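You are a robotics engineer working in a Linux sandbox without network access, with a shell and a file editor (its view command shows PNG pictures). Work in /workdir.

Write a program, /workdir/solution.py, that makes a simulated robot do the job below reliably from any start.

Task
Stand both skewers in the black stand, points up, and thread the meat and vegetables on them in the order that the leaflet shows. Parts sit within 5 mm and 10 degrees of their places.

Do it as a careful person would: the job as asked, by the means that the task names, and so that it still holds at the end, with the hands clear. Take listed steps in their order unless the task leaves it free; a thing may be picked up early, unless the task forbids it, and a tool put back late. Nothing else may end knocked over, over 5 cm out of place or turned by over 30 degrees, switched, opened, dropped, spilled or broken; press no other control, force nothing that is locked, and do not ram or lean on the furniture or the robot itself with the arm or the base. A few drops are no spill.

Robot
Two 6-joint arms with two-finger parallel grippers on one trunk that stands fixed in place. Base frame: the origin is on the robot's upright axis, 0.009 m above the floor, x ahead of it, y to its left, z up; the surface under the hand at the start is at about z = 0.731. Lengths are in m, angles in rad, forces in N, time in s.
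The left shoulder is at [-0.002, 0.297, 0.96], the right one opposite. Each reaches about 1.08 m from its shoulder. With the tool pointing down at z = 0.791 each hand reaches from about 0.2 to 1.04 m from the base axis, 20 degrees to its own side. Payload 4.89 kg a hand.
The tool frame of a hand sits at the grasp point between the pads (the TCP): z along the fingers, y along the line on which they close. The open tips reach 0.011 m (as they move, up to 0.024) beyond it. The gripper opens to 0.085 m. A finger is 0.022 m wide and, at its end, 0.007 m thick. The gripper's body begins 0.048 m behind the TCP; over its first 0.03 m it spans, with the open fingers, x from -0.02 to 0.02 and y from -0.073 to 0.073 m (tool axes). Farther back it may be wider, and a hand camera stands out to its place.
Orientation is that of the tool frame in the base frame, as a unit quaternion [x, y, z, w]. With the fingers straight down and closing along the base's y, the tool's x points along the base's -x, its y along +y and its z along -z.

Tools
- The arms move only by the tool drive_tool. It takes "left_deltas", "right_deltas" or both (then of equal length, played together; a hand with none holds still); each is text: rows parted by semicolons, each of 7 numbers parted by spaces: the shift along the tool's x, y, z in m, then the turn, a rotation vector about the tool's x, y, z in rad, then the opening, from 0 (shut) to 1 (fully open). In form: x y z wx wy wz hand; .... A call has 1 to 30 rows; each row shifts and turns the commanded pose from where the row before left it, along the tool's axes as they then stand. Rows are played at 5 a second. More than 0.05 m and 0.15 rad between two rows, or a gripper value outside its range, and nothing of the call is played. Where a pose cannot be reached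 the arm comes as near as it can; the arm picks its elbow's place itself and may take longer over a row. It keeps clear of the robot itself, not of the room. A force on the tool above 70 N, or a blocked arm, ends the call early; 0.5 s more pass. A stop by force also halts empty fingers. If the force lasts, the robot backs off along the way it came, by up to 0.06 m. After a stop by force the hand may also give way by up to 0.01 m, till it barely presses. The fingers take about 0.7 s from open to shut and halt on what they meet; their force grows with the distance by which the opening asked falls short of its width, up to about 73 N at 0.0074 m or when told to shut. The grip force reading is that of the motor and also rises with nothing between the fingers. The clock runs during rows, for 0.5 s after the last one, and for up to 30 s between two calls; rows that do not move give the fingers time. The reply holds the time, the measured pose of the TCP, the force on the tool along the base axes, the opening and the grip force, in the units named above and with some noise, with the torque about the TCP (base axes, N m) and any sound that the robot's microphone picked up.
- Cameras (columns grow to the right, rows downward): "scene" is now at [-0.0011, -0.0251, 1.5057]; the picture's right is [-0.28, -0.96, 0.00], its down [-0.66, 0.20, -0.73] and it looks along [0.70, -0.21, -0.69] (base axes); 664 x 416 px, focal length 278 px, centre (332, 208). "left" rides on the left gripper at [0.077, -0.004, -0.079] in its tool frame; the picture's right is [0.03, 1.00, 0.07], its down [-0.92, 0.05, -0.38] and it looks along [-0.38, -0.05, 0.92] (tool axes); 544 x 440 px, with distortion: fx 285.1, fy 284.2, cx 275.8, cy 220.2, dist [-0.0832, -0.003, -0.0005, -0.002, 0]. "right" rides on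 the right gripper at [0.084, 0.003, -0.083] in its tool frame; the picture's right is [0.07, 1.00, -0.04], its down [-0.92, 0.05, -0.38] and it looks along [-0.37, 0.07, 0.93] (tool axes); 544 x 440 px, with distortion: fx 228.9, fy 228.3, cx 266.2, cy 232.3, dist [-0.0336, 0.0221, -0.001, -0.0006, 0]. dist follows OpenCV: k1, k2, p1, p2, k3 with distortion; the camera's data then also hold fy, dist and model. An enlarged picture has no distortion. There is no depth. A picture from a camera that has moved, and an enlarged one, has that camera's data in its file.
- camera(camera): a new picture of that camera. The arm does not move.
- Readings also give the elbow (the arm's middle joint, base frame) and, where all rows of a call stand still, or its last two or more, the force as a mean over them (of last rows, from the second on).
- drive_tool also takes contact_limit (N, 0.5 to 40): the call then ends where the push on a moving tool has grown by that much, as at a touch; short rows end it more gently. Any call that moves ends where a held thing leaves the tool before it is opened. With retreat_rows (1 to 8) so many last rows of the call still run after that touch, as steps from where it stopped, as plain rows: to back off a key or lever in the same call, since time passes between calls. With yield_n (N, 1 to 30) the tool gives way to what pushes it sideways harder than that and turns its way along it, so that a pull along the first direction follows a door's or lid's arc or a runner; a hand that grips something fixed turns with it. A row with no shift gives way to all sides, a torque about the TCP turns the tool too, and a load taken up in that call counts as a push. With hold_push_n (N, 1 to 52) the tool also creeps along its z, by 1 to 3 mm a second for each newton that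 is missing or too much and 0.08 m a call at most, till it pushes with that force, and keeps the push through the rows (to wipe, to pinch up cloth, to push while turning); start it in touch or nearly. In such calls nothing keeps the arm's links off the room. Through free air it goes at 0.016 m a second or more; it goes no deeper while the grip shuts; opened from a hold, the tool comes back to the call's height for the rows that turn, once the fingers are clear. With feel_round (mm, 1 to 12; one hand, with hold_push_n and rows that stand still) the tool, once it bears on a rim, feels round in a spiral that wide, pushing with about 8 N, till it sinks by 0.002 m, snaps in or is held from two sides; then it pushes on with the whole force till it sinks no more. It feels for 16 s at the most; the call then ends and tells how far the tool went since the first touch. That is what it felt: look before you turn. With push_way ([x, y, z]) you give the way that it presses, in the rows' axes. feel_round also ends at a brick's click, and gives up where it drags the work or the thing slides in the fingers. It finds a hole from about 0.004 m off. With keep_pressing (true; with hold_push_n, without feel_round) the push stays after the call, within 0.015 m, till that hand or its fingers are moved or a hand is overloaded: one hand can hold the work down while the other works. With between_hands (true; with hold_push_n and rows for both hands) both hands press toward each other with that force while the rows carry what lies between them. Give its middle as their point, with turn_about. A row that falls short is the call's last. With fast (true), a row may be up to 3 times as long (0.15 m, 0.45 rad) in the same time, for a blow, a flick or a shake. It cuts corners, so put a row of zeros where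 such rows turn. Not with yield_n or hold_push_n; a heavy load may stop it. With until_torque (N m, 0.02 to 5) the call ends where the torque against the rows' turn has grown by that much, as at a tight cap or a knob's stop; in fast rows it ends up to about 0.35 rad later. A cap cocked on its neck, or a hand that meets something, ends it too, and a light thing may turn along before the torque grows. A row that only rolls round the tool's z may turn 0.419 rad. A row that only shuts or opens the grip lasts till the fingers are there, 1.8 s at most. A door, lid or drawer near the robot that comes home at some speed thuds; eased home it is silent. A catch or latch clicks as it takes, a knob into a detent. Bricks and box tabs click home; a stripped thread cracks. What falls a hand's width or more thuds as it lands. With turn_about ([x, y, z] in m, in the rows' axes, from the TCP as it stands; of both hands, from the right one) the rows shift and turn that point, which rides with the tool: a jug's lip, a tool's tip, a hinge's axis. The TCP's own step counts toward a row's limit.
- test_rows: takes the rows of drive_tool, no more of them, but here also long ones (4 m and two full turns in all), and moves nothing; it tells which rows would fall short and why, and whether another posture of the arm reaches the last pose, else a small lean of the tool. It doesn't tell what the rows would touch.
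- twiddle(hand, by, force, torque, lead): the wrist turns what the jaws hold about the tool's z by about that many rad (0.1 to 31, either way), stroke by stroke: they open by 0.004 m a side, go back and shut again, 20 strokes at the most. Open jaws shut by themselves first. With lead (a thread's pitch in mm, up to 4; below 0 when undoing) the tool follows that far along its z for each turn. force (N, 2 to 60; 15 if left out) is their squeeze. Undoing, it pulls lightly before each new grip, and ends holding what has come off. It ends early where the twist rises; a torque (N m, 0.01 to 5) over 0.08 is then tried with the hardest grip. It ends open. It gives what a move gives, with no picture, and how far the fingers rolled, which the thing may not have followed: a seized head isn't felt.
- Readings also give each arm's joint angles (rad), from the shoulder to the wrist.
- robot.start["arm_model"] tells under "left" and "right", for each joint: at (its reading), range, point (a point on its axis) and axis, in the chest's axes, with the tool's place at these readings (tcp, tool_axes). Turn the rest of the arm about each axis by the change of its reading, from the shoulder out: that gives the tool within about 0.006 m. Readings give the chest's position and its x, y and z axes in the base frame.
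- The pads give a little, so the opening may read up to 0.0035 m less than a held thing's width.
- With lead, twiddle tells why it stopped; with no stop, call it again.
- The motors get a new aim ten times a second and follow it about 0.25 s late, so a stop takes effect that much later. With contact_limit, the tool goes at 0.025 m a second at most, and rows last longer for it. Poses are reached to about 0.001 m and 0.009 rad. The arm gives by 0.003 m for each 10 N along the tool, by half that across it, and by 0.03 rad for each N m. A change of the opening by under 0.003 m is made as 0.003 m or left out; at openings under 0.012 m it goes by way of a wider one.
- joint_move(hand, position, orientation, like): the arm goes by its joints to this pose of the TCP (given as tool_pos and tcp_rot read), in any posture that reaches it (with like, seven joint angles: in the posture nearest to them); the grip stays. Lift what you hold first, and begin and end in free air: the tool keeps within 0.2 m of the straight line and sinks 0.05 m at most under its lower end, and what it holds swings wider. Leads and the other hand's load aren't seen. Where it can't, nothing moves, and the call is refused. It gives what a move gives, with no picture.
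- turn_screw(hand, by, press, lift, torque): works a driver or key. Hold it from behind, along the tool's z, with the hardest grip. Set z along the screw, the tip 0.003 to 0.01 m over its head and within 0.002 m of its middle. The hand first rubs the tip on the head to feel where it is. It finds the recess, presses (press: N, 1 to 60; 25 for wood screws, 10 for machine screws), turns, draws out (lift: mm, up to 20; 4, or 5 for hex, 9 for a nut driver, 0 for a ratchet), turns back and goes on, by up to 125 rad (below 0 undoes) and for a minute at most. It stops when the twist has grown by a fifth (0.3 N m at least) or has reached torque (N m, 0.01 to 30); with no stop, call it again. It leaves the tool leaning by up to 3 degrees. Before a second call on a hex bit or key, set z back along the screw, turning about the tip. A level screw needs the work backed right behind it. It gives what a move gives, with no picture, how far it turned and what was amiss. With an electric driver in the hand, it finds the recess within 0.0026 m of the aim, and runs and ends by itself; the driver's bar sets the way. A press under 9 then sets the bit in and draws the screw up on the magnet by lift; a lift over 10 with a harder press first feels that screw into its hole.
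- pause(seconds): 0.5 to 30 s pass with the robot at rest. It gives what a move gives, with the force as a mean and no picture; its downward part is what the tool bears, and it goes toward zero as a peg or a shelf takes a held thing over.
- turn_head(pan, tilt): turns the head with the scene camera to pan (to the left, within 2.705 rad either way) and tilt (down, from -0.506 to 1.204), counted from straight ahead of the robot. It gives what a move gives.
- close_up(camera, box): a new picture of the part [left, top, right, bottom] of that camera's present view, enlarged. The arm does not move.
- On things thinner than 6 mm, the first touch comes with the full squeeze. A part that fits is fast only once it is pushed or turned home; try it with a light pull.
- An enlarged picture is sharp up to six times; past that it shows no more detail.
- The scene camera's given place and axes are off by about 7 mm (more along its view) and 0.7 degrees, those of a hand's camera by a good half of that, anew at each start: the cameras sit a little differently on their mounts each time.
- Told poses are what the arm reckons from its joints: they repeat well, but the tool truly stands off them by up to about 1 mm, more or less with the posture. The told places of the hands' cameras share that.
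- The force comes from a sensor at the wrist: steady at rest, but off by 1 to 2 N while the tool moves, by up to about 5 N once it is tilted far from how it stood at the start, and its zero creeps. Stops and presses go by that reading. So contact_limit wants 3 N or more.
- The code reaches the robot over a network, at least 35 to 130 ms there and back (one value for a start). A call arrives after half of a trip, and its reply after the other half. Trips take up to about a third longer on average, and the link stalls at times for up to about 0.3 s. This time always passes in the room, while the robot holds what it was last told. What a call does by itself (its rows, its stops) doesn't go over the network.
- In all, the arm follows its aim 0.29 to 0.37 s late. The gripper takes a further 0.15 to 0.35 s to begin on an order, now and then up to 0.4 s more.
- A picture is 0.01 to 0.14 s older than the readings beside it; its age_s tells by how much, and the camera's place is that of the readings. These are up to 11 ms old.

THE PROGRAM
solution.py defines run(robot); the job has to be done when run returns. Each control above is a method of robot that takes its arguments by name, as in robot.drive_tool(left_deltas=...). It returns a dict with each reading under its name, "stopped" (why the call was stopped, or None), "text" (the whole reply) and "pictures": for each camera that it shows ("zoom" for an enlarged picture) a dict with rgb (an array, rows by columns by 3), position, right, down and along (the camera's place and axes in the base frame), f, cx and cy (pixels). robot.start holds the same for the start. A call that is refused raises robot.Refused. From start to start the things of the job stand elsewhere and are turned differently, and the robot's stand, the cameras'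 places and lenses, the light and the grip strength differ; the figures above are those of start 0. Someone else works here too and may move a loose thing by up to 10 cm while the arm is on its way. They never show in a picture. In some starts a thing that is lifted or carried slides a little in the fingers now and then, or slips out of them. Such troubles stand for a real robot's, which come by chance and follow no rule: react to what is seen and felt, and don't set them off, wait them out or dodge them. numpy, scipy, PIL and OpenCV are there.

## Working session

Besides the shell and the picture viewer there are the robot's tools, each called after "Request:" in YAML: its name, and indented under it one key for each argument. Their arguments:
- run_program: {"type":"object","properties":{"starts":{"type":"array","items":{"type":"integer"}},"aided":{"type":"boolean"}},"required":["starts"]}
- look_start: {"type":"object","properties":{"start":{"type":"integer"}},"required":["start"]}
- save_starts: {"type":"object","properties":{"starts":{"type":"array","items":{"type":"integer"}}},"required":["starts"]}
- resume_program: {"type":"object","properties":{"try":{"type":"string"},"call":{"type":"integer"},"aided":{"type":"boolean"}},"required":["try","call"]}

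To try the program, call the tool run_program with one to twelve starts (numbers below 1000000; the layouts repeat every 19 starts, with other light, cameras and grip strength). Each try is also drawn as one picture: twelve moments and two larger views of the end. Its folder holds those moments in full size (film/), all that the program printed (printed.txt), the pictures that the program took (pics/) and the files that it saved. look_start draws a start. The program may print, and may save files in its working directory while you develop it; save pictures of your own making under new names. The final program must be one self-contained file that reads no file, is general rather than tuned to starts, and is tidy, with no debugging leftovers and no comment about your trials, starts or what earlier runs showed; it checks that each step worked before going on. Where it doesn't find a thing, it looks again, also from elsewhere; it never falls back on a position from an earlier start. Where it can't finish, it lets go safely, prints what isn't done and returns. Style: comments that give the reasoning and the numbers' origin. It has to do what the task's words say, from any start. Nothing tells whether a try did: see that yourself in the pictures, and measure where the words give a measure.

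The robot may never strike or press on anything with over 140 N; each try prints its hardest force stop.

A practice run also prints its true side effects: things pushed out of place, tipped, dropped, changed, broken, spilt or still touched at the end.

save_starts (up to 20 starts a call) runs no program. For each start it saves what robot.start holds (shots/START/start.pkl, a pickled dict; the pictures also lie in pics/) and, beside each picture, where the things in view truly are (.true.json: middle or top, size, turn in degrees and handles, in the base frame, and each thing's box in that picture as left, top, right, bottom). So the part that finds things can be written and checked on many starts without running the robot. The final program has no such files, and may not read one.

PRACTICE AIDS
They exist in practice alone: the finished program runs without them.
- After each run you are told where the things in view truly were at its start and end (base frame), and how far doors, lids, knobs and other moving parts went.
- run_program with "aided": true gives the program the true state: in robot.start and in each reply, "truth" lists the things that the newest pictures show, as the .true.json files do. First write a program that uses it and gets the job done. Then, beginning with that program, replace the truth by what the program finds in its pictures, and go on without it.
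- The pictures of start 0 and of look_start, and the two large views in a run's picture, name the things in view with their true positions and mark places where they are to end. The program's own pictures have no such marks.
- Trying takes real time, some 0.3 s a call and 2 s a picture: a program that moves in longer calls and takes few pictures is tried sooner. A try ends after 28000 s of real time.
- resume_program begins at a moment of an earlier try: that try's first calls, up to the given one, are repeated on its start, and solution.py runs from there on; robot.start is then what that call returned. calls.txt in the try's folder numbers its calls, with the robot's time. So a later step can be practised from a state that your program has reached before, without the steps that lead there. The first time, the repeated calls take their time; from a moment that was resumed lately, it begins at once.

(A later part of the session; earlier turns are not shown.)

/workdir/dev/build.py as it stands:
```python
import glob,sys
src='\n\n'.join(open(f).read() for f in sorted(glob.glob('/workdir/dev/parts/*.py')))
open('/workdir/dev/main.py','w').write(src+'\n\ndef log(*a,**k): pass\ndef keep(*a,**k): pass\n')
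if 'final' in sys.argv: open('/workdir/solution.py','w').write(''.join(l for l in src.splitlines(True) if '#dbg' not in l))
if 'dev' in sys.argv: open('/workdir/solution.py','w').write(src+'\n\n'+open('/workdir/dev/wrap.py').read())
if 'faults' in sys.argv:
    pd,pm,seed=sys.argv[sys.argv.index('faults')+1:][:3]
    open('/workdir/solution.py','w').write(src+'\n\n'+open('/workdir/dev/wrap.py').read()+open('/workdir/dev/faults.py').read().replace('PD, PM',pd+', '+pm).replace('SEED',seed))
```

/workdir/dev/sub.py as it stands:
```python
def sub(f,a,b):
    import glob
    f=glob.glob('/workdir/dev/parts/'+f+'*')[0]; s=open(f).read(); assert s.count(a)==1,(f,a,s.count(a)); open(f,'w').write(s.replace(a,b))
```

Request:
run_program:
  starts: [308,403,612,4,802]
  aided: true

```text
start 308: the program crashed; ended at 211 s after 184 calls; force stops 0; side effects: none; picture: runs/058_start308/film.png
truly, at the start (base frame, m): skewer stand middle [0.855, -0.288, 0.754], turned -103.0 degrees; steel skewer middle [0.648, -0.26, 0.763], turned 170.0 degrees; steel skewer middle [0.695, -0.294, 0.763], turned 159.0 degrees; red onion round middle [0.662, -0.607, 0.744], turned -80.0 degrees; lamb cube middle [0.91, -0.082, 0.76], turned -3.0 degrees; green pepper chunk middle [0.888, -0.679, 0.756], turned -94.0 degrees; lamb cube middle [0.825, -0.08, 0.76], turned 134.0 degrees; small tomato middle [0.837, -0.52, 0.762], turned 141.0 degrees; aubergine round middle [0.92, -0.576, 0.759], turned -17.0 degrees; kofte ball middle [0.78, -0.019, 0.758], turned 29.0 degrees; aubergine round middle [0.732, -0.526, 0.749], turned -8.0 degrees; kofte ball middle [0.961, 0.026, 0.748], turned 89.0 degrees; small tomato middle [0.622, -0.541, 0.752], turned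 -8.0 degrees; meat board middle [0.814, -0.035, 0.741], turned -77.0 degrees; skewer rest middle [0.679, -0.258, 0.751], turned -116.0 degrees
truly, at the end (base frame, m): skewer stand middle [0.855, -0.288, 0.754], turned -103.0 degrees; steel skewer middle [0.648, -0.26, 0.763], turned 170.0 degrees; steel skewer middle [0.695, -0.294, 0.763], turned 159.0 degrees; lamb cube middle [0.91, -0.082, 0.76], turned -3.0 degrees; lamb cube middle [0.825, -0.08, 0.76], turned 134.0 degrees; small tomato middle [0.837, -0.52, 0.762], turned 141.0 degrees; aubergine round middle [0.92, -0.576, 0.759], turned -17.0 degrees; kofte ball middle [0.781, -0.018, 0.758], turned 30.0 degrees; aubergine round middle [0.732, -0.526, 0.749], turned -8.0 degrees; kofte ball middle [0.961, 0.026, 0.748], turned 89.0 degrees; meat board middle [0.814, -0.035, 0.741], turned -77.0 degrees; skewer rest middle [0.679, -0.258, 0.751], turned -116.0 degrees
[ 0.8 -0.   0.8]
h-20 none 39.66 [0.781, -0.018, 0.758] 30.0
Traceback (most recent call last):
  File "solution.py", line 1758, in run
    arm.swing(arm.above(pose, 1.0)); first = False
    ~~~~~~~~~^^^^^^^^^^^^^^^^^^^^^^
  File "solution.py", line 353, in swing
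    reply = self.robot.joint_move(hand=self.name, position=pose.p.tolist(), like=self.angles_at(pose).tolist(),
                                                                                 ~~~~~~~~~~~~~~^^^^^^
  File "solution.py", line 341, in angles_at
    raise Setback(f"a place is out of the {self.name} arm's reach")
<run_path>.Setback: a place is out of the right arm's reach

start 403: the program crashed; ended at 5 s after 3 calls; force stops 0; side effects: none; picture: runs/058_start403/film.png
truly, at the start (base frame, m): skewer stand middle [0.855, -0.288, 0.754], turned -103.0 degrees; steel skewer middle [0.648, -0.26, 0.763], turned 166.0 degrees; steel skewer middle [0.695, -0.294, 0.763], turned 159.0 degrees; red onion round middle [0.662, -0.607, 0.744], turned -80.0 degrees; lamb cube middle [0.91, -0.082, 0.76], turned -3.0 degrees; green pepper chunk middle [0.888, -0.679, 0.756], turned -94.0 degrees; lamb cube middle [0.825, -0.08, 0.76], turned 134.0 degrees; small tomato middle [0.837, -0.52, 0.762], turned 141.0 degrees; aubergine round middle [0.92, -0.576, 0.759], turned -17.0 degrees; kofte ball middle [0.78, -0.019, 0.758], turned 29.0 degrees; aubergine round middle [0.732, -0.526, 0.749], turned -8.0 degrees; kofte ball middle [0.961, 0.026, 0.748], turned 89.0 degrees; small tomato middle [0.622, -0.541, 0.752], turned -8.0 degrees; meat board middle [0.814, -0.035, 0.741], turned -77.0 degrees
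truly, at the end (base frame, m): skewer stand middle [0.855, -0.288, 0.754], turned -103.0 degrees; steel skewer middle [0.648, -0.26, 0.763], turned 166.0 degrees; steel skewer middle [0.695, -0.294, 0.763], turned 159.0 degrees; red onion round middle [0.662, -0.607, 0.744], turned -80.0 degrees; lamb cube middle [0.91, -0.082, 0.76], turned -3.0 degrees; green pepper chunk middle [0.888, -0.679, 0.756], turned -94.0 degrees; lamb cube middle [0.825, -0.08, 0.76], turned 134.0 degrees; small tomato middle [0.837, -0.52, 0.762], turned 141.0 degrees; aubergine round middle [0.92, -0.576, 0.759], turned -17.0 degrees; kofte ball middle [0.78, -0.019, 0.758], turned 29.0 degrees; aubergine round middle [0.732, -0.526, 0.749], turned -8.0 degrees; kofte ball middle [0.961, 0.026, 0.748], turned 89.0 degrees; small tomato middle [0.622, -0.541, 0.752], turned -8.0 degrees
[ 0.8 -0.   0.8]
Traceback (most recent call last):
  File "solution.py", line 1758, in run
    arm.swing(arm.above(pose, 1.0)); first = False
    ~~~~~~~~~^^^^^^^^^^^^^^^^^^^^^^
  File "solution.py", line 353, in swing
    reply = self.robot.joint_move(hand=self.name, position=pose.p.tolist(), like=self.angles_at(pose).tolist(),
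                                                                                 ~~~~~~~~~~~~~~^^^^^^
  File "solution.py", line 341, in angles_at
    raise Setback(f"a place is out of the {self.name} arm's reach")
<run_path>.Setback: a place is out of the right arm's reach

start 612: the program crashed; ended at 4 s after 3 calls; force stops 0; side effects: none; picture: runs/058_start612/film.png
truly, at the start (base frame, m): skewer stand middle [0.855, -0.288, 0.754], turned -103.0 degrees; steel skewer middle [0.648, -0.26, 0.763], turned 170.0 degrees; steel skewer middle [0.695, -0.294, 0.763], turned 159.0 degrees; red onion round middle [0.662, -0.607, 0.744], turned -80.0 degrees; lamb cube middle [0.91, -0.082, 0.76], turned -3.0 degrees; green pepper chunk middle [0.888, -0.679, 0.756], turned -94.0 degrees; lamb cube middle [0.825, -0.08, 0.76], turned 134.0 degrees; small tomato middle [0.837, -0.52, 0.762], turned 141.0 degrees; aubergine round middle [0.92, -0.576, 0.759], turned -17.0 degrees; kofte ball middle [0.78, -0.019, 0.758], turned 29.0 degrees; aubergine round middle [0.732, -0.526, 0.749], turned -8.0 degrees; kofte ball middle [0.961, 0.026, 0.748], turned 89.0 degrees; small tomato middle [0.622, -0.541, 0.752], turned -8.0 degrees; meat board middle [0.814, -0.035, 0.741], turned -77.0 degrees; skewer rest middle [0.679, -0.258, 0.751], turned -116.0 degrees; vegetable board middle [0.839, -0.596, 0.741], turned -102.0 degrees
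truly, at the end (base frame, m): skewer stand middle [0.855, -0.288, 0.754], turned -103.0 degrees; steel skewer middle [0.648, -0.26, 0.763], turned 170.0 degrees; steel skewer middle [0.695, -0.294, 0.763], turned 159.0 degrees; red onion round middle [0.662, -0.607, 0.744], turned -80.0 degrees; lamb cube middle [0.91, -0.082, 0.76], turned -3.0 degrees; green pepper chunk middle [0.888, -0.679, 0.756], turned -94.0 degrees; lamb cube middle [0.825, -0.08, 0.76], turned 134.0 degrees; small tomato middle [0.837, -0.52, 0.762], turned 141.0 degrees; aubergine round middle [0.92, -0.576, 0.759], turned -17.0 degrees; kofte ball middle [0.78, -0.019, 0.758], turned 29.0 degrees; aubergine round middle [0.732, -0.526, 0.749], turned -8.0 degrees; kofte ball middle [0.961, 0.026, 0.748], turned 89.0 degrees; small tomato middle [0.622, -0.541, 0.752], turned -8.0 degrees
[ 0.8 -0.   0.8]
Traceback (most recent call last):
  File "solution.py", line 1758, in run
    arm.swing(arm.above(pose, 1.0)); first = False
    ~~~~~~~~~^^^^^^^^^^^^^^^^^^^^^^
  File "solution.py", line 353, in swing
    reply = self.robot.joint_move(hand=self.name, position=pose.p.tolist(), like=self.angles_at(pose).tolist(),
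                                                                                 ~~~~~~~~~~~~~~^^^^^^
  File "solution.py", line 341, in angles_at
    raise Setback(f"a place is out of the {self.name} arm's reach")
<run_path>.Setback: a place is out of the right arm's reach

start 4: the program crashed; ended at 208 s after 177 calls; force stops 0; side effects: none; picture: runs/058_start4/film.png
truly, at the start (base frame, m): skewer stand middle [0.855, -0.288, 0.754], turned -103.0 degrees; steel skewer middle [0.648, -0.26, 0.763], turned 170.0 degrees; steel skewer middle [0.695, -0.294, 0.763], turned 159.0 degrees; red onion round middle [0.662, -0.607, 0.744], turned -80.0 degrees; lamb cube middle [0.91, -0.082, 0.76], turned -3.0 degrees; green pepper chunk middle [0.888, -0.679, 0.756], turned -94.0 degrees; lamb cube middle [0.825, -0.08, 0.76], turned 134.0 degrees; small tomato middle [0.837, -0.52, 0.762], turned 141.0 degrees; aubergine round middle [0.92, -0.576, 0.759], turned -17.0 degrees; kofte ball middle [0.78, -0.019, 0.758], turned 29.0 degrees; aubergine round middle [0.732, -0.526, 0.749], turned -8.0 degrees; kofte ball middle [0.961, 0.026, 0.748], turned 89.0 degrees; small tomato middle [0.622, -0.541, 0.752], turned -8.0 degrees; meat board middle [0.814, -0.035, 0.741], turned -77.0 degrees; skewer rest middle [0.679, -0.258, 0.751], turned -116.0 degrees
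truly, at the end (base frame, m): skewer stand middle [0.855, -0.288, 0.754], turned -103.0 degrees; steel skewer middle [0.648, -0.26, 0.763], turned 170.0 degrees; steel skewer middle [0.695, -0.294, 0.763], turned 159.0 degrees; red onion round middle [0.662, -0.607, 0.744], turned -80.0 degrees; lamb cube middle [0.909, -0.083, 0.76], turned 0.0 degrees; green pepper chunk middle [0.888, -0.679, 0.756], turned -94.0 degrees; lamb cube middle [0.825, -0.08, 0.76], turned 134.0 degrees; small tomato middle [0.837, -0.52, 0.762], turned 141.0 degrees; aubergine round middle [0.92, -0.576, 0.759], turned -17.0 degrees; kofte ball middle [0.784, -0.022, 0.758], turned 42.0 degrees; aubergine round middle [0.732, -0.526, 0.749], turned -8.0 degrees; kofte ball middle [0.961, 0.026, 0.748], turned 89.0 degrees; small tomato middle [0.622, -0.541, 0.752], turned -8.0 degrees; meat board middle [0.815, -0.034, 0.741], turned -77.0 degrees; skewer rest middle [0.679, -0.258, 0.751], turned -116.0 degrees
[ 0.8 -0.   0.8]
h-40 none 39.78 [0.784, -0.022, 0.758] 42.0
Traceback (most recent call last):
  File "solution.py", line 1758, in run
    arm.swing(arm.above(pose, 1.0)); first = False
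    ~~~~~~~~~^^^^^^^^^^^^^^^^^^^^^^
  File "solution.py", line 353, in swing
    reply = self.robot.joint_move(hand=self.name, position=pose.p.tolist(), like=self.angles_at(pose).tolist(),
                                                                                 ~~~~~~~~~~~~~~^^^^^^
  File "solution.py", line 341, in angles_at
    raise Setback(f"a place is out of the {self.name} arm's reach")
<run_path>.Setback: a place is out of the right arm's reach

start 802: the program crashed; ended at 5 s after 3 calls; force stops 0; side effects: none; picture: runs/058_start802/film.png
truly, at the start (base frame, m): skewer stand middle [0.855, -0.288, 0.754], turned -103.0 degrees; steel skewer middle [0.648, -0.26, 0.763], turned 170.0 degrees; steel skewer middle [0.695, -0.294, 0.763], turned 159.0 degrees; red onion round middle [0.662, -0.607, 0.744], turned -80.0 degrees; lamb cube middle [0.91, -0.082, 0.76], turned -3.0 degrees; green pepper chunk middle [0.888, -0.679, 0.756], turned -94.0 degrees; lamb cube middle [0.825, -0.08, 0.76], turned 134.0 degrees; small tomato middle [0.837, -0.52, 0.762], turned 141.0 degrees; aubergine round middle [0.92, -0.576, 0.759], turned -17.0 degrees; kofte ball middle [0.78, -0.019, 0.758], turned 29.0 degrees; aubergine round middle [0.732, -0.526, 0.749], turned -8.0 degrees; kofte ball middle [0.961, 0.026, 0.748], turned 89.0 degrees; small tomato middle [0.622, -0.541, 0.752], turned -8.0 degrees; meat board middle [0.814, -0.035, 0.741], turned -77.0 degrees; skewer rest middle [0.679, -0.258, 0.751], turned -116.0 degrees
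truly, at the end (base frame, m): skewer stand middle [0.855, -0.288, 0.754], turned -103.0 degrees; steel skewer middle [0.648, -0.26, 0.763], turned 170.0 degrees; steel skewer middle [0.695, -0.294, 0.763], turned 159.0 degrees; red onion round middle [0.662, -0.607, 0.744], turned -80.0 degrees; lamb cube middle [0.91, -0.082, 0.76], turned -3.0 degrees; green pepper chunk middle [0.888, -0.679, 0.756], turned -94.0 degrees; lamb cube middle [0.825, -0.08, 0.76], turned 134.0 degrees; small tomato middle [0.837, -0.52, 0.762], turned 141.0 degrees; aubergine round middle [0.92, -0.576, 0.759], turned -17.0 degrees; kofte ball middle [0.78, -0.019, 0.758], turned 29.0 degrees; aubergine round middle [0.732, -0.526, 0.749], turned -8.0 degrees; kofte ball middle [0.961, 0.026, 0.748], turned 89.0 degrees; small tomato middle [0.622, -0.541, 0.752], turned -8.0 degrees
[ 0.8 -0.   0.8]
Traceback (most recent call last):
  File "solution.py", line 1758, in run
    arm.swing(arm.above(pose, 1.0)); first = False
    ~~~~~~~~~^^^^^^^^^^^^^^^^^^^^^^
  File "solution.py", line 353, in swing
    reply = self.robot.joint_move(hand=self.name, position=pose.p.tolist(), like=self.angles_at(pose).tolist(),
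                                                                                 ~~~~~~~~~~~~~~^^^^^^
  File "solution.py", line 341, in angles_at
    raise Setback(f"a place is out of the {self.name} arm's reach")
<run_path>.Setback: a place is out of the right arm's reach
```

```bash
cd /workdir; cp dev/final_12a.py solution.py; sed -n 1,40p dev/parts/10_geometry.py; cat dev/parts/75_look.py
```

```text
"""Stand two skewers in the stand and thread the meat and vegetables on them, as the leaflet shows.

The cameras are first set right against each other, since a bore leaves the shaft only about a
millimetre of play. Then each step begins with a look over the whole table, which finds the things
anew and shows whether the step before has worked. A hand's camera measures the next thing from close
by, the hand takes it, and it is measured once more in the fingers before it is put in its place.

Lengths are in m and angles in rad unless marked MM or DEG; places are in the base frame.
The sizes and colours of the things are measured from close pictures of them.
"""
import collections
import contextlib
import functools
import itertools
from dataclasses import dataclass, field

import cv2
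import numpy as np
from scipy.spatial.transform import Rotation

MM = 0.001
DEG = np.pi / 180
AHEAD, LEFT, UP = np.eye(3)


# ---------------------------------------------------------------- geometry

def unit(v):
    return v / (np.linalg.norm(v, axis=-1, keepdims=True) + 1e-12)


def rot(vector):
    return Rotation.from_rotvec(vector).as_matrix()


def bearing(v):
    return np.arctan2(v[1], v[0])


def level(angle):
# ---------------------------------------------------------------- looking about

# The views for setting a hand's camera right. They see the same place with different parts of the
# picture and rolled both ways, which tells a shift of the camera from a turn. In degrees: heading,
# tilt and roll of the line of sight, how far the camera is turned from it, and then the distance.
SETTING_VIEWS = ((-30, 55, 0, 30, 20, 0.7), (0, 40, -70, -30, 20, 0.38), (0, 40, -70, 30, -25, 0.38),
                 (-30, 40, -140, -30, 20, 0.45), (30, 25, -140, -30, -25, 0.38), (30, 55, 0, -30, 20, 0.7),
                 (0, 40, 70, 30, 20, 0.38), (0, 40, 70, -30, -25, 0.38), (-30, 25, 140, 30, -25, 0.38))
CAMERA_PITCH = 22 * DEG  # a hand's camera looks toward the fingers by this much
MIDDLE = np.mean(WITHIN_REACH, axis=1)


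class Lookout:
    """The robot, and the ways in which it keeps its picture of the table up to date."""

    def __init__(self, robot):
        self.robot = robot
        self.arms = [Arm(robot, "right"), Arm(robot, "left")]
        self.head = Camera(robot, "scene")
        self.table = Table()

    def rise(self, arm, height=TRAVEL):
        if arm.aim.p[2] < self.table.z + height - 0.01:
            arm.move(arm.above(arm.aim, self.table.z + height), step=0.02)

    def park(self, but=None):
        """Take the hands up, and out of the head's view and each other's way."""
        for arm in self.arms:
            home = Pose(np.array([0.4, 0.55, 1.1] if arm.side > 0 else [0.32, -0.8, 1.1]), hand_axes(0, 0, 0))
            if arm is not but and apart(arm.aim.p, home.p) > 0.01:
                self.rise(arm)
                arm.swing(home)

    def views_from_above(self, place, radius):
        """Two pictures of a place by the nearer hand's camera, the second from 0.16 m nearer."""
        arm = min(self.arms, key=lambda arm: apart(arm.base, place))
        over = at_height(place, self.table.z + TRAVEL)
        for drawn_in, degrees in itertools.product((0, 0.08, 0.16), (10, 30)):
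            heading = bearing(place - arm.base) - arm.side * degrees * DEG  # straight out, the wrist is at its stop
            poses = [Pose(over - (drawn_in + back) * level(heading), hand_axes(heading, FOOD_TILT))
                     for back in (0.16, 0)]
            if arm.reaches(*poses):
                self.park(but=arm)
                for pose in poses:
                    arm.swing(pose)
                    arm.jaws(arm.FULLY_OPEN)
                    yield arm.camera.look(place, radius)
                return

    def views_of_all(self):
        for y in np.arange(WITHIN_REACH[1][0] + 0.2, WITHIN_REACH[1][1] - 0.1, 0.2):
            yield from self.views_from_above(np.array([MIDDLE[0], y, self.table.z]), 0.25)

    def locate_stand(self, views):
        """Take the stand's pose from the view that shows it best; no more are taken after a clear one."""
        table, stand, best = self.table, None, 0.35  # the hand may hide more than half of it
        last_seen = table.plates.get(STAND)
        for view in views:
            for pose, fit in find_plate(view, STAND, table.z, last_seen):
                # The fingers are black too, so a fit counts 0.1 less for each 0.1 m that the stand would have moved.
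                fit -= apart(pose.p, (last_seen or pose).p)
                if fit > best:
                    stand, best = pose, fit
            if stand: log('stand by', view.camera.name, best, (stand.p - (last_seen or stand).p) / MM, truth=('stand', stand.p + UP * 0.018))  #dbg
            if best > 0.55:
                break
        if not stand:
            raise Setback("the stand is not in sight")
        table.plates[STAND] = stand
        return stand

    def check_stand(self, arm):
        """Measure the stand with the hand that is to work on it, so that this arm's errors cancel."""
        old = self.table.plates[STAND]
        close = arm.camera.look(old.p, 0.14)
        new = self.locate_stand([self.head.look(old.p, 0.25), close])
        if apart(old(SOCKETS), new(SOCKETS)).max() > 10 * MM:
            raise Setback("the stand has been moved")
        self.table.plates[STAND] = fit_outline(STAND.shape, new, [close.sight(STAND.tint)], SLIDE_AND_SPIN, 5 * MM)[0]
        keep('stand', view=close, old=old, new=new, stand=self.table.plates[STAND])  #dbg
        log('stand by hand', fit_outline(STAND.shape, new, [close.sight(STAND.tint)], SLIDE_AND_SPIN, 5 * MM)[1], truth=('stand', self.table.plates[STAND].p + UP * 0.018))  #dbg

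    def setting_views(self, arm):
        target = self.table.plates[STAND].p + [0.15, 0.12 * arm.side, 0.09]  # between stand and leaflets
        self.park(but=arm)
        for heading, tilt, roll, aside, down, distance in SETTING_VIEWS:
            sight = hand_axes(bearing(target - arm.base) - arm.side * heading * DEG, tilt * DEG, -arm.side * roll * DEG)
            axes = sight @ rot(AHEAD * arm.side * aside * DEG) @ rot(LEFT * (CAMERA_PITCH + down * DEG))
            pose = pose_with(axes, arm.camera.mount.p, target - distance * sight[:, 2])
            with contextlib.suppress(Setback):  # some may be out of reach; the others suffice
                arm.swing(pose)
                arm.move(pose)  # so that it stands quite still
                yield arm.camera.look(target, 0.2)

    def get_ready(self):
        """Try the grippers, set the cameras right, and measure the table's height and where the leaflets stand."""
        table = self.table
        self.park()
        for arm in self.arms:
            arm.jaws(0, rest=8)
            arm.strength = arm.feel()[0]
            arm.jaws(arm.FULLY_OPEN)
        self.robot.turn_head(pan=-0.2, tilt=0.75)  # toward MIDDLE
        stand = self.locate_stand(itertools.chain([self.head.look([*MIDDLE, table.z], 1)], self.views_of_all()))
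        self.park()
        views = [self.head.look(stand.p - 0.08 * AHEAD, 0.2), self.head.look(stand.p + [0.17, 0, 0.13], 0.28)]
        hand_views = [view for arm in self.arms for view in self.setting_views(arm)]
        pairs = matched_features(views + hand_views)
        if len(pairs) < 10:
            raise Setback("the cameras see too little to be set right")
        correct_cameras(views + hand_views, pairs)
        note_casts(views + hand_views)
        sights = [view.sight(STAND.tint) for view in hand_views]
        stand, fit = fit_outline(STAND.shape, self.locate_stand(views), sights, (1, 1, 1, 0, 0, 1), 25 * MM)
        log('ready', fit, stand.p, len(pairs), len(hand_views), [a.strength for a in self.arms], [c.error.p / MM for c in (self.head, *(a.camera for a in self.arms))], truth=('stand', stand.p + UP * 0.018))  #dbg
        if fit < 0.5:
            raise Setback("the cameras do not agree on where the stand is")
        table.plates[STAND], table.z = stand, stand.p[2]
        table.trace_leaflets(pairs)

    def survey(self, thorough):
        """Look over the whole table, since things may have been moved; if thorough, with the hands' cameras too."""
        table = self.table
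        self.park()
        wide = self.head.look([*MIDDLE, table.z], 0.38)
        views = [self.head.look([MIDDLE[0], MIDDLE[1] + aside, table.z], 0.2) for aside in (0.45, 0, -0.45)]
        if thorough:
            views += self.views_of_all()
            self.park()
        stand = self.locate_stand([wide, *views])
        table.note_plates(wide, (REST, LARGE_BOARD, SMALL_BOARD))
        close = self.head.look(stand.p + 0.1 * UP, 0.13)
        table.note_stacks(close)
        table.note_skewers(views)
        table.note_pieces(views, fallen_too=thorough)
        keep('survey', wide=wide, parts=views, table=table, stack=close)  #dbg
```

```bash
cd /workdir/dev; python - <<'E'
from sub import sub
sub('80','''        # One slip may be chance; after more, this kind is held a little more firmly.
''','''        # One slip may be chance; after more, this kind is held a little more firmly, and from another side.
''')
sub('80','''        self.slips[kind] += 1
''','''        self.slips[kind] += 1
        if self.slips[kind] > 1:
            self.table.failed.append(hold.pose)
''')
E
python build.py dev
```

```text
(no output)
```

Request:
run_program:
  starts: [802,812,813,814,815,816,817,818,819,820,821,822]

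```text
start 802: the program ran to its end; ended at 1767 s after 1252 calls; force stops 0; side effects: none; picture: runs/059_start802/film.png
truly, at the start (base frame, m): skewer stand middle [0.855, -0.288, 0.754], turned -103.0 degrees; steel skewer middle [0.648, -0.26, 0.763], turned 170.0 degrees; steel skewer middle [0.695, -0.294, 0.763], turned 159.0 degrees; red onion round middle [0.662, -0.607, 0.744], turned -80.0 degrees; lamb cube middle [0.91, -0.082, 0.76], turned -3.0 degrees; green pepper chunk middle [0.888, -0.679, 0.756], turned -94.0 degrees; lamb cube middle [0.825, -0.08, 0.76], turned 134.0 degrees; small tomato middle [0.837, -0.52, 0.762], turned 141.0 degrees; aubergine round middle [0.92, -0.576, 0.759], turned -17.0 degrees; kofte ball middle [0.78, -0.019, 0.758], turned 29.0 degrees; aubergine round middle [0.732, -0.526, 0.749], turned -8.0 degrees; kofte ball middle [0.961, 0.026, 0.748], turned 89.0 degrees; small tomato middle [0.622, -0.541, 0.752], turned -8.0 degrees; meat board middle [0.814, -0.035, 0.741], turned -77.0 degrees; skewer rest middle [0.679, -0.258, 0.751], turned -116.0 degrees
truly, at the end (base frame, m): skewer stand middle [0.855, -0.288, 0.754], turned -104.0 degrees; steel skewer middle [0.868, -0.234, 0.858], turned 65.0 degrees; steel skewer middle [0.842, -0.341, 0.858], turned 58.0 degrees; red onion round middle [0.867, -0.234, 0.815], turned -49.0 degrees; lamb cube middle [0.868, -0.234, 0.885], turned -14.0 degrees; green pepper chunk middle [0.868, -0.235, 0.861], turned -12.0 degrees; lamb cube middle [0.868, -0.234, 0.837], turned 168.0 degrees; small tomato middle [0.843, -0.34, 0.923], turned 159.0 degrees; aubergine round middle [0.841, -0.341, 0.87], turned 20.0 degrees; kofte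 ball middle [0.842, -0.341, 0.895], turned 25.0 degrees; aubergine round middle [0.841, -0.341, 0.82], turned 8.0 degrees; kofte ball middle [0.841, -0.342, 0.845], turned 65.0 degrees; small tomato middle [0.869, -0.233, 0.915], turned 13.0 degrees
1173.9 ! SETBACK thread_next (1) the kofte did not come up with the fingers 
1237.4 ! SETBACK thread_next (1) the kofte did not come up with the fingers 
1765.9 ! end; real 1.66e+03 cpu 58.4

start 812: the program ran to its end; ended at 1935 s after 1467 calls; force stops 0; side effects: none; picture: runs/059_start812/film.png
truly, at the start (base frame, m): skewer stand middle [0.911, -0.098, 0.757], turned -82.0 degrees; steel skewer middle [0.699, -0.029, 0.766], turned -161.0 degrees; steel skewer middle [0.744, -0.041, 0.766], turned -171.0 degrees; red onion round middle [0.694, -0.314, 0.747], turned -47.0 degrees; lamb cube middle [0.815, 0.069, 0.753], turned -11.0 degrees; green pepper chunk middle [0.7, -0.555, 0.749], turned 154.0 degrees; lamb cube middle [0.782, -0.403, 0.763], turned 2.0 degrees; small tomato middle [0.849, 0.295, 0.765], turned 90.0 degrees; aubergine round middle [0.924, -0.404, 0.762], turned -21.0 degrees; kofte ball middle [0.631, -0.035, 0.751], turned 92.0 degrees; aubergine round middle [0.668, -0.476, 0.752], turned 67.0 degrees; kofte ball middle [0.8, 0.222, 0.761], turned 130.0 degrees; small tomato middle [0.7, -0.25, 0.755], turned -173.0 degrees; skewer rest middle [0.72, -0.009, 0.754], turned -92.0 degrees; meat board middle [0.845, 0.233, 0.744], turned -93.0 degrees; vegetable board middle [0.852, -0.395, 0.744], turned -78.0 degrees
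truly, at the end (base frame, m): skewer stand middle [0.911, -0.098, 0.757], turned -82.0 degrees; steel skewer middle [0.903, -0.044, 0.861], turned 72.0 degrees; steel skewer middle [0.919, -0.153, 0.861], turned 71.0 degrees; red onion round middle [0.903, -0.045, 0.818], turned -33.0 degrees; lamb cube middle [0.902, -0.045, 0.84], turned 4.0 degrees; green pepper chunk middle [0.902, -0.044, 0.864], turned -172.0 degrees; lamb cube middle [0.904, -0.043, 0.887], turned 9.0 degrees; small tomato middle [0.92, -0.153, 0.926], turned 64.0 degrees; aubergine round middle [0.918, -0.154, 0.873], turned 2.0 degrees; kofte ball middle [0.918, -0.154, 0.848], turned 85.0 degrees; aubergine round middle [0.918, -0.153, 0.823], turned 100.0 degrees; kofte ball middle [0.92, -0.152, 0.898], turned 108.0 degrees; small tomato middle [0.903, -0.043, 0.917], turned -155.0 degrees
1934.2 ! end; real 1.78e+03 cpu 48.3

start 813: the program ran to its end; ended at 2079 s after 1457 calls; force stops 0; side effects: none; picture: runs/059_start813/film.png
truly, at the start (base frame, m): skewer stand middle [0.879, -0.196, 0.755], turned -93.0 degrees; steel skewer middle [0.628, -0.305, 0.764], turned 165.0 degrees; steel skewer middle [0.693, -0.308, 0.764], turned -179.0 degrees; red onion round middle [0.804, 0.167, 0.755], turned 160.0 degrees; lamb cube middle [0.616, 0.01, 0.751], turned -170.0 degrees; green pepper chunk middle [0.66, -0.451, 0.747], turned 90.0 degrees; lamb cube middle [0.683, 0.02, 0.751], turned 77.0 degrees; small tomato middle [0.642, -0.562, 0.753], turned -65.0 degrees; aubergine round middle [0.883, -0.636, 0.76], turned -134.0 degrees; kofte ball middle [0.997, 0.041, 0.749], turned -80.0 degrees; aubergine round middle [0.908, -0.568,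 0.76], turned 39.0 degrees; kofte ball middle [0.807, -0.464, 0.759], turned -177.0 degrees; small tomato middle [0.963, -0.364, 0.753], turned -5.0 degrees; skewer rest middle [0.665, -0.281, 0.752], turned -95.0 degrees; vegetable board middle [0.854, -0.556, 0.742], turned -105.0 degrees; meat board middle [0.875, 0.088, 0.742], turned -91.0 degrees
truly, at the end (base frame, m): skewer stand middle [0.88, -0.196, 0.755], turned -94.0 degrees; steel skewer middle [0.876, -0.251, 0.859], turned 64.0 degrees; steel skewer middle [0.883, -0.141, 0.859], turned 71.0 degrees; red onion round middle [0.884, -0.142, 0.815], turned 141.0 degrees; lamb cube middle [0.883, -0.142, 0.885], turned 177.0 degrees; green pepper chunk middle [0.882, -0.141, 0.861], turned 84.0 degrees; lamb cube middle [0.884, -0.142, 0.837], turned 88.0 degrees; small tomato middle [0.876, -0.251, 0.923], turned -28.0 degrees; aubergine round middle [0.875, -0.25, 0.82], turned -112.0 degrees; kofte ball middle [0.878, -0.251, 0.845], turned -103.0 degrees; aubergine round middle [0.877, -0.251, 0.87], turned 65.0 degrees; kofte ball middle [0.877, -0.252, 0.895], turned -160.0 degrees; small tomato middle [0.882, -0.141, 0.915], turned 6.0 degrees
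2077.7 ! end; real 1.8e+03 cpu 46.1

start 814: the program ran to its end; ended at 1787 s after 1316 calls; force stops 0; side effects: none; picture: runs/059_start814/film.png
truly, at the start (base frame, m): skewer stand middle [0.911, -0.069, 0.76], turned -74.0 degrees; steel skewer middle [0.716, -0.134, 0.769], turned -22.0 degrees; steel skewer middle [0.769, -0.096, 0.769], turned -147.0 degrees; red onion round middle [0.714, -0.287, 0.75], turned 34.0 degrees; lamb cube middle [0.661, 0.046, 0.756], turned 55.0 degrees; green pepper chunk middle [0.808, 0.153, 0.762], turned -138.0 degrees; lamb cube middle [0.848, -0.378, 0.766], turned -75.0 degrees; small tomato middle [1.026, -0.436, 0.758], turned -103.0 degrees; aubergine round middle [0.691, -0.372, 0.755], turned 19.0 degrees; kofte ball middle [0.73, 0.075, 0.759], turned -83.0 degrees; aubergine round middle [0.905, -0.516, 0.765], turned -45.0 degrees; kofte ball middle [0.789, 0.226, 0.764], turned -151.0 degrees; small tomato middle [0.75, -0.55, 0.758], turned 41.0 degrees; skewer rest middle [0.731, -0.088, 0.757], turned -63.0 degrees; meat board middle [0.812, 0.184, 0.747], turned -93.0 degrees; vegetable board middle [0.893, -0.398, 0.747], turned -81.0 degrees
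truly, at the end (base frame, m): skewer stand middle [0.911, -0.069, 0.76], turned -74.0 degrees; steel skewer middle [0.896, -0.016, 0.864], turned 74.0 degrees; steel skewer middle [0.927, -0.122, 0.864], turned 67.0 degrees; red onion round middle [0.896, -0.015, 0.821], turned 55.0 degrees; lamb cube middle [0.896, -0.017, 0.843], turned 19.0 degrees; green pepper chunk middle [0.895, -0.016, 0.867], turned -166.0 degrees; lamb cube middle [0.897, -0.016, 0.891], turned -68.0 degrees; small tomato middle [0.927, -0.122, 0.929], turned -87.0 degrees; aubergine round middle [0.927, -0.123, 0.826], turned 36.0 degrees; kofte ball middle [0.927, -0.121, 0.901], turned -28.0 degrees; aubergine round middle [0.927, -0.123, 0.876], turned -19.0 degrees; kofte ball middle [0.928, -0.122, 0.851], turned -176.0 degrees; small tomato middle [0.897, -0.016, 0.921], turned 83.0 degrees
1786.2 ! end; real 1.54e+03 cpu 49.3

start 815: the program ran to its end; ended at 1615 s after 1188 calls; force stops 0; side effects: none; picture: runs/059_start815/film.png
truly, at the start (base frame, m): skewer stand middle [0.888, -0.199, 0.752], turned 96.0 degrees; steel skewer middle [0.689, -0.135, 0.761], turned -172.0 degrees; steel skewer middle [0.74, -0.141, 0.761], turned -178.0 degrees; red onion round middle [0.91, -0.541, 0.752], turned -160.0 degrees; lamb cube middle [0.734, -0.427, 0.758], turned 47.0 degrees; green pepper chunk middle [0.954, 0.062, 0.754], turned -147.0 degrees; lamb cube middle [0.869, 0.11, 0.758], turned -105.0 degrees; small tomato middle [0.913, -0.398, 0.752], turned -155.0 degrees; aubergine round middle [0.777, -0.639, 0.757], turned -19.0 degrees; kofte ball middle [0.663, 0.044, 0.746], turned 164.0 degrees; aubergine round middle [0.66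, -0.417, 0.747], turned 39.0 degrees; kofte ball middle [0.889, -0.023, 0.746], turned -3.0 degrees; small tomato middle [0.627, -0.297, 0.75], turned -131.0 degrees; vegetable board middle [0.826, -0.5, 0.739], turned -77.0 degrees; skewer rest middle [0.711, -0.115, 0.749], turned -93.0 degrees
truly, at the end (base frame, m): skewer stand middle [0.888, -0.199, 0.752], turned 96.0 degrees; steel skewer middle [0.882, -0.144, 0.856], turned 70.0 degrees; steel skewer middle [0.894, -0.253, 0.856], turned 64.0 degrees; red onion round middle [0.882, -0.143, 0.813], turned -129.0 degrees; lamb cube middle [0.882, -0.144, 0.883], turned 97.0 degrees; green pepper chunk middle [0.883, -0.143, 0.859], turned -174.0 degrees; lamb cube middle [0.883, -0.144, 0.835], turned -83.0 degrees; small tomato middle [0.893, -0.254, 0.921], turned -154.0 degrees; aubergine round middle [0.894, -0.253, 0.868], turned 12.0 degrees; kofte ball middle [0.895, -0.254, 0.893], turned 136.0 degrees; aubergine round middle [0.893, -0.253, 0.818], turned 50.0 degrees; kofte ball middle [0.895, -0.254, 0.843], turned 34.0 degrees; small tomato middle [0.881, -0.144, 0.913], turned -121.0 degrees
1614.9 ! end; real 1.4e+03 cpu 47

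start 816: the program ran to its end; ended at 1990 s after 1402 calls; force stops 0; side effects: none; picture: runs/059_start816/film.png
truly, at the start (base frame, m): skewer stand middle [0.876, -0.257, 0.753], turned -85.0 degrees; steel skewer middle [0.704, -0.252, 0.762], turned 180.0 degrees; steel skewer middle [0.764, -0.257, 0.762], turned 180.0 degrees; lamb cube middle [0.67, -0.015, 0.749], turned 124.0 degrees; green pepper chunk middle [0.992, -0.368, 0.745], turned -9.0 degrees; lamb cube middle [0.772, 0.123, 0.749], turned 170.0 degrees; small tomato middle [0.714, -0.761, 0.751], turned -43.0 degrees; aubergine round middle [0.812, -0.432, 0.758], turned 46.0 degrees; kofte ball middle [0.811, -0.019, 0.757], turned 169.0 degrees; aubergine round middle [0.893, -0.819, 0.748], turned -29.0 degrees; kofte ball middle [0.706, -0.085, 0.747], turned -27.0 degrees; small tomato middle [0.841, -0.501, 0.761], turned 65.0 degrees; skewer rest middle [0.736, -0.23, 0.75], turned -96.0 degrees
truly, at the end (base frame, m): skewer stand middle [0.876, -0.257, 0.753], turned -85.0 degrees; steel skewer middle [0.881, -0.312, 0.857], turned 59.0 degrees; steel skewer middle [0.871, -0.203, 0.857], turned 67.0 degrees; red onion round middle [0.87, -0.203, 0.814], turned 117.0 degrees; lamb cube middle [0.871, -0.204, 0.836], turned 102.0 degrees; green pepper chunk middle [0.872, -0.203, 0.86], turned 4.0 degrees; lamb cube middle [0.872, -0.203, 0.884], turned -177.0 degrees; small tomato middle [0.872, -0.203, 0.914], turned 7.0 degrees; aubergine round middle [0.879, -0.312, 0.819], turned 51.0 degrees; kofte ball middle [0.882, -0.312, 0.894], turned 143.0 degrees; aubergine round middle [0.881, -0.312, 0.869], turned -4.0 degrees; kofte ball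 middle [0.88, -0.31, 0.844], turned -72.0 degrees; small tomato middle [0.881, -0.313, 0.922], turned 80.0 degrees
 372.7 ! SETBACK thread_next (1) no aubergine is where one seemed to be 
 395.8 ! SETBACK thread_next (1) no aubergine is where one seemed to be 
1083.5 ! SETBACK thread_next (1) no aubergine is where one seemed to be 
1106.2 ! SETBACK thread_next (1) no aubergine is where one seemed to be 
1988.7 ! end; real 1.74e+03 cpu 72.3

start 817: the program ran to its end; ended at 1919 s after 1443 calls; force stops 0; side effects: none; picture: runs/059_start817/film.png
truly, at the start (base frame, m): skewer stand middle [0.874, -0.188, 0.749], turned -102.0 degrees; steel skewer middle [0.685, -0.169, 0.758], turned 172.0 degrees; steel skewer middle [0.748, -0.176, 0.758], turned -176.0 degrees; red onion round middle [0.916, -0.496, 0.739], turned 24.0 degrees; lamb cube middle [0.781, 0.137, 0.745], turned -162.0 degrees; green pepper chunk middle [0.723, -0.564, 0.751], turned -19.0 degrees; lamb cube middle [0.681, -0.01, 0.745], turned 63.0 degrees; small tomato middle [0.927, -0.651, 0.747], turned -102.0 degrees; aubergine round middle [0.695, -0.513, 0.754], turned -8.0 degrees; kofte ball middle [0.828, -0.004, 0.753], turned 148.0 degrees; aubergine round middle [0.757, -0.352, 0.754], turned 172.0 degrees; kofte ball middle [0.932, -0.028, 0.749], turned -121.0 degrees; small tomato middle [0.919, -0.581, 0.747], turned 91.0 degrees; skewer rest middle [0.719, -0.152, 0.746], turned -103.0 degrees; vegetable board middle [0.765, -0.457, 0.736], turned -99.0 degrees; meat board middle [0.906, 0.083, 0.736], turned -92.0 degrees
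truly, at the end (base frame, m): skewer stand middle [0.874, -0.188, 0.749], turned -102.0 degrees; steel skewer middle [0.862, -0.242, 0.853], turned 64.0 degrees; steel skewer middle [0.886, -0.134, 0.853], turned 71.0 degrees; red onion round middle [0.885, -0.134, 0.81], turned 37.0 degrees; lamb cube middle [0.886, -0.134, 0.88], turned 168.0 degrees; green pepper chunk middle [0.885, -0.134, 0.856], turned -101.0 degrees; lamb cube middle [0.885, -0.135, 0.832], turned 78.0 degrees; small tomato middle [0.887, -0.134, 0.91], turned -38.0 degrees; aubergine round middle [0.861, -0.242, 0.865], turned 14.0 degrees; kofte ball middle [0.862, -0.243, 0.84], turned 131.0 degrees; aubergine round middle [0.861, -0.242, 0.815], turned -176.0 degrees; kofte ball middle [0.863, -0.242, 0.89], turned -87.0 degrees; small tomato middle [0.863, -0.241, 0.918], turned 113.0 degrees
1918.0 ! end; real 1.75e+03 cpu 45

start 818: the program ran to its end; ended at 1727 s after 1236 calls; force stops 0; side effects: none; picture: runs/059_start818/film.png
truly, at the start (base frame, m): skewer stand middle [0.883, -0.041, 0.764], turned 120.0 degrees; steel skewer middle [0.684, -0.044, 0.773], turned -170.0 degrees; steel skewer middle [0.744, -0.04, 0.773], turned -170.0 degrees; red onion round middle [0.919, -0.233, 0.764], turned -29.0 degrees; lamb cube middle [0.655, 0.18, 0.76], turned -22.0 degrees; green pepper chunk middle [1.027, -0.304, 0.756], turned -73.0 degrees; lamb cube middle [0.788, 0.13, 0.765], turned 74.0 degrees; small tomato middle [0.625, -0.119, 0.762], turned -141.0 degrees; aubergine round middle [0.707, -0.299, 0.759], turned -110.0 degrees; kofte ball middle [0.6, 0.043, 0.758], turned 141.0 degrees; aubergine round middle [0.935, -0.397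, 0.769], turned -13.0 degrees; kofte ball middle [0.626, 0.261, 0.758], turned -142.0 degrees; small tomato middle [0.82, -0.431, 0.772], turned 3.0 degrees; vegetable board middle [0.874, -0.339, 0.751], turned -89.0 degrees; skewer rest middle [0.712, -0.017, 0.761], turned -85.0 degrees; meat board middle [0.826, 0.25, 0.751], turned -85.0 degrees
truly, at the end (base frame, m): skewer stand middle [0.883, -0.041, 0.764], turned 120.0 degrees; steel skewer middle [0.856, 0.006, 0.868], turned 81.0 degrees; steel skewer middle [0.911, -0.089, 0.868], turned 69.0 degrees; red onion round middle [0.855, 0.005, 0.825], turned -12.0 degrees; lamb cube middle [0.856, 0.006, 0.847], turned -59.0 degrees; green pepper chunk middle [0.856, 0.006, 0.871], turned -59.0 degrees; lamb cube middle [0.856, 0.006, 0.895], turned -149.0 degrees; small tomato middle [0.856, 0.006, 0.925], turned -134.0 degrees; aubergine round middle [0.912, -0.088, 0.83], turned -94.0 degrees; kofte ball middle [0.912, -0.089, 0.905], turned 128.0 degrees; aubergine round middle [0.911, -0.088, 0.88], turned -28.0 degrees; kofte ball middle [0.912, -0.089, 0.855], turned -168.0 degrees; small tomato middle [0.912, -0.089, 0.933], turned 30.0 degrees
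1139.1 ! SETBACK thread_next (0) no lamb is where one seemed to be 
1726.0 ! end; real 1.54e+03 cpu 47

start 819: the program ran to its end; ended at 1861 s after 1316 calls; force stops 0; side effects: none; picture: runs/059_start819/film.png
truly, at the start (base frame, m): 
truly, at the end (base frame, m): skewer stand middle [0.844, -0.159, 0.75], turned -78.0 degrees; steel skewer middle [0.856, -0.213, 0.854], turned 66.0 degrees; steel skewer middle [0.834, -0.105, 0.854], turned 73.0 degrees; red onion round middle [0.835, -0.106, 0.811], turned 177.0 degrees; lamb cube middle [0.834, -0.106, 0.833], turned 102.0 degrees; green pepper chunk middle [0.834, -0.106, 0.856], turned -169.0 degrees; lamb cube middle [0.835, -0.106, 0.88], turned 102.0 degrees; small tomato middle [0.856, -0.213, 0.919], turned -110.0 degrees; aubergine round middle [0.856, -0.212, 0.866], turned 120.0 degrees; kofte ball middle [0.856, -0.212, 0.891], turned -22.0 degrees; aubergine round middle [0.855, -0.213, 0.816], turned 115.0 degrees; kofte ball middle [0.856, -0.213, 0.841], turned 4.0 degrees; small tomato middle [0.833, -0.106, 0.91], turned -14.0 degrees
1860.5 ! end; real 1.6e+03 cpu 44

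start 820: the program ran to its end; ended at 1788 s after 1306 calls; force stops 0; side effects: none; picture: runs/059_start820/film.png
truly, at the start (base frame, m): skewer stand middle [0.846, -0.235, 0.752], turned -91.0 degrees; steel skewer middle [0.615, -0.226, 0.761], turned 176.0 degrees; steel skewer middle [0.68, -0.218, 0.761], turned -171.0 degrees; red onion round middle [0.754, -0.715, 0.742], turned -170.0 degrees; lamb cube middle [0.708, 0.039, 0.758], turned 9.0 degrees; green pepper chunk middle [0.597, -0.38, 0.744], turned -124.0 degrees; lamb cube middle [0.796, -0.488, 0.758], turned -58.0 degrees; small tomato middle [0.674, -0.488, 0.75], turned -59.0 degrees; aubergine round middle [0.899, -0.535, 0.757], turned 100.0 degrees; kofte ball middle [0.904, -0.051, 0.746], turned -50.0 degrees; aubergine round middle [0.82, -0.402, 0.757], turned 178.0 degrees; kofte ball middle [0.985, 0.135, 0.746], turned 6.0 degrees; small tomato middle [0.695, -0.015, 0.76], turned 25.0 degrees; skewer rest middle [0.648, -0.195, 0.749], turned -86.0 degrees; meat board middle [0.729, 0.033, 0.739], turned -79.0 degrees
truly, at the end (base frame, m): skewer stand middle [0.846, -0.235, 0.752], turned -91.0 degrees; steel skewer middle [0.847, -0.18, 0.856], turned 68.0 degrees; steel skewer middle [0.845, -0.29, 0.856], turned 61.0 degrees; red onion round middle [0.846, -0.18, 0.813], turned -131.0 degrees; lamb cube middle [0.848, -0.18, 0.835], turned 2.0 degrees; green pepper chunk middle [0.848, -0.181, 0.859], turned -90.0 degrees; lamb cube middle [0.847, -0.181, 0.883], turned -5.0 degrees; small tomato middle [0.845, -0.29, 0.921], turned -35.0 degrees; aubergine round middle [0.845, -0.289, 0.868], turned 124.0 degrees; kofte ball middle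 [0.845, -0.289, 0.843], turned -67.0 degrees; aubergine round middle [0.845, -0.291, 0.818], turned -168.0 degrees; kofte ball middle [0.845, -0.291, 0.893], turned -25.0 degrees; small tomato middle [0.848, -0.181, 0.913], turned 14.0 degrees
1787.8 ! end; real 1.61e+03 cpu 45.7

start 821: the program ran to its end; ended at 1576 s after 1116 calls; force stops 0; side effects: none; picture: runs/059_start821/film.png
truly, at the start (base frame, m): skewer stand middle [0.855, -0.288, 0.754], turned -103.0 degrees; steel skewer middle [0.648, -0.26, 0.763], turned 170.0 degrees; steel skewer middle [0.695, -0.294, 0.763], turned 159.0 degrees; red onion round middle [0.662, -0.607, 0.744], turned -80.0 degrees; lamb cube middle [0.91, -0.082, 0.76], turned -3.0 degrees; green pepper chunk middle [0.888, -0.679, 0.756], turned -94.0 degrees; lamb cube middle [0.825, -0.08, 0.76], turned 134.0 degrees; small tomato middle [0.837, -0.52, 0.762], turned 141.0 degrees; aubergine round middle [0.92, -0.576, 0.759], turned -17.0 degrees; kofte ball middle [0.78, -0.019, 0.758], turned 29.0 degrees; aubergine round middle [0.732, -0.526, 0.749], turned -8.0 degrees; kofte ball middle [0.961, 0.026, 0.748], turned 89.0 degrees; small tomato middle [0.622, -0.541, 0.752], turned -8.0 degrees; skewer rest middle [0.679, -0.258, 0.751], turned -116.0 degrees; meat board middle [0.814, -0.035, 0.741], turned -77.0 degrees
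truly, at the end (base frame, m): skewer stand middle [0.855, -0.288, 0.754], turned -103.0 degrees; steel skewer middle [0.868, -0.235, 0.858], turned 64.0 degrees; steel skewer middle [0.842, -0.341, 0.858], turned 58.0 degrees; red onion round middle [0.868, -0.235, 0.815], turned -49.0 degrees; lamb cube middle [0.867, -0.235, 0.885], turned -12.0 degrees; green pepper chunk middle [0.867, -0.235, 0.861], turned -11.0 degrees; lamb cube middle [0.867, -0.235, 0.837], turned 169.0 degrees; small tomato middle [0.842, -0.341, 0.923], turned 158.0 degrees; aubergine round middle [0.842, -0.342, 0.87], turned 19.0 degrees; kofte ball middle [0.843, -0.341, 0.895], turned 6.0 degrees; aubergine round middle [0.842, -0.342, 0.82], turned 8.0 degrees; kofte ball middle [0.842, -0.342, 0.845], turned 66.0 degrees; small tomato middle [0.869, -0.234, 0.915], turned 13.0 degrees
1575.7 ! end; real 1.41e+03 cpu 43.8

start 822: the program ran to its end; ended at 1830 s after 1285 calls; force stops 0; side effects: none; picture: runs/059_start822/film.png
truly, at the start (base frame, m): skewer stand middle [0.894, -0.078, 0.75], turned -85.0 degrees; steel skewer middle [0.655, -0.106, 0.759], turned 174.0 degrees; steel skewer middle [0.713, -0.118, 0.759], turned 174.0 degrees; red onion round middle [0.753, -0.331, 0.75], turned 161.0 degrees; lamb cube middle [0.919, 0.082, 0.75], turned -19.0 degrees; green pepper chunk middle [0.916, -0.232, 0.742], turned 17.0 degrees; lamb cube middle [0.833, 0.235, 0.756], turned 179.0 degrees; small tomato middle [0.862, -0.574, 0.748], turned 75.0 degrees; aubergine round middle [0.998, -0.392, 0.745], turned 154.0 degrees; kofte ball middle [0.676, 0.062, 0.744], turned 158.0 degrees; aubergine round middle [0.712, -0.42, 0.745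], turned -101.0 degrees; kofte ball middle [0.93, 0.297, 0.744], turned -80.0 degrees; small tomato middle [0.881, -0.456, 0.758], turned -32.0 degrees; skewer rest middle [0.689, -0.088, 0.747], turned -101.0 degrees; vegetable board middle [0.838, -0.385, 0.737], turned -74.0 degrees; meat board middle [0.82, 0.173, 0.737], turned -95.0 degrees
truly, at the end (base frame, m): skewer stand middle [0.894, -0.078, 0.75], turned -85.0 degrees; steel skewer middle [0.899, -0.132, 0.854], turned 72.0 degrees; steel skewer middle [0.89, -0.023, 0.854], turned 73.0 degrees; red onion round middle [0.889, -0.023, 0.81], turned -178.0 degrees; lamb cube middle [0.891, -0.023, 0.88], turned 3.0 degrees; green pepper chunk middle [0.889, -0.023, 0.856], turned 5.0 degrees; lamb cube middle [0.889, -0.023, 0.832], turned -177.0 degrees; small tomato middle [0.89, -0.023, 0.91], turned 115.0 degrees; aubergine round middle [0.899, -0.132, 0.816], turned 179.0 degrees; kofte ball middle [0.899, -0.132, 0.891], turned 145.0 degrees; aubergine round middle [0.9, -0.132, 0.866], turned -76.0 degrees; kofte ball middle [0.899, -0.133, 0.841], turned -101.0 degrees; small tomato middle [0.899, -0.131, 0.919], turned -8.0 degrees
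1362.1 ! SETBACK thread_next (1) the kofte did not come up with the fingers 
1828.9 ! end; real 1.63e+03 cpu 48.6
```

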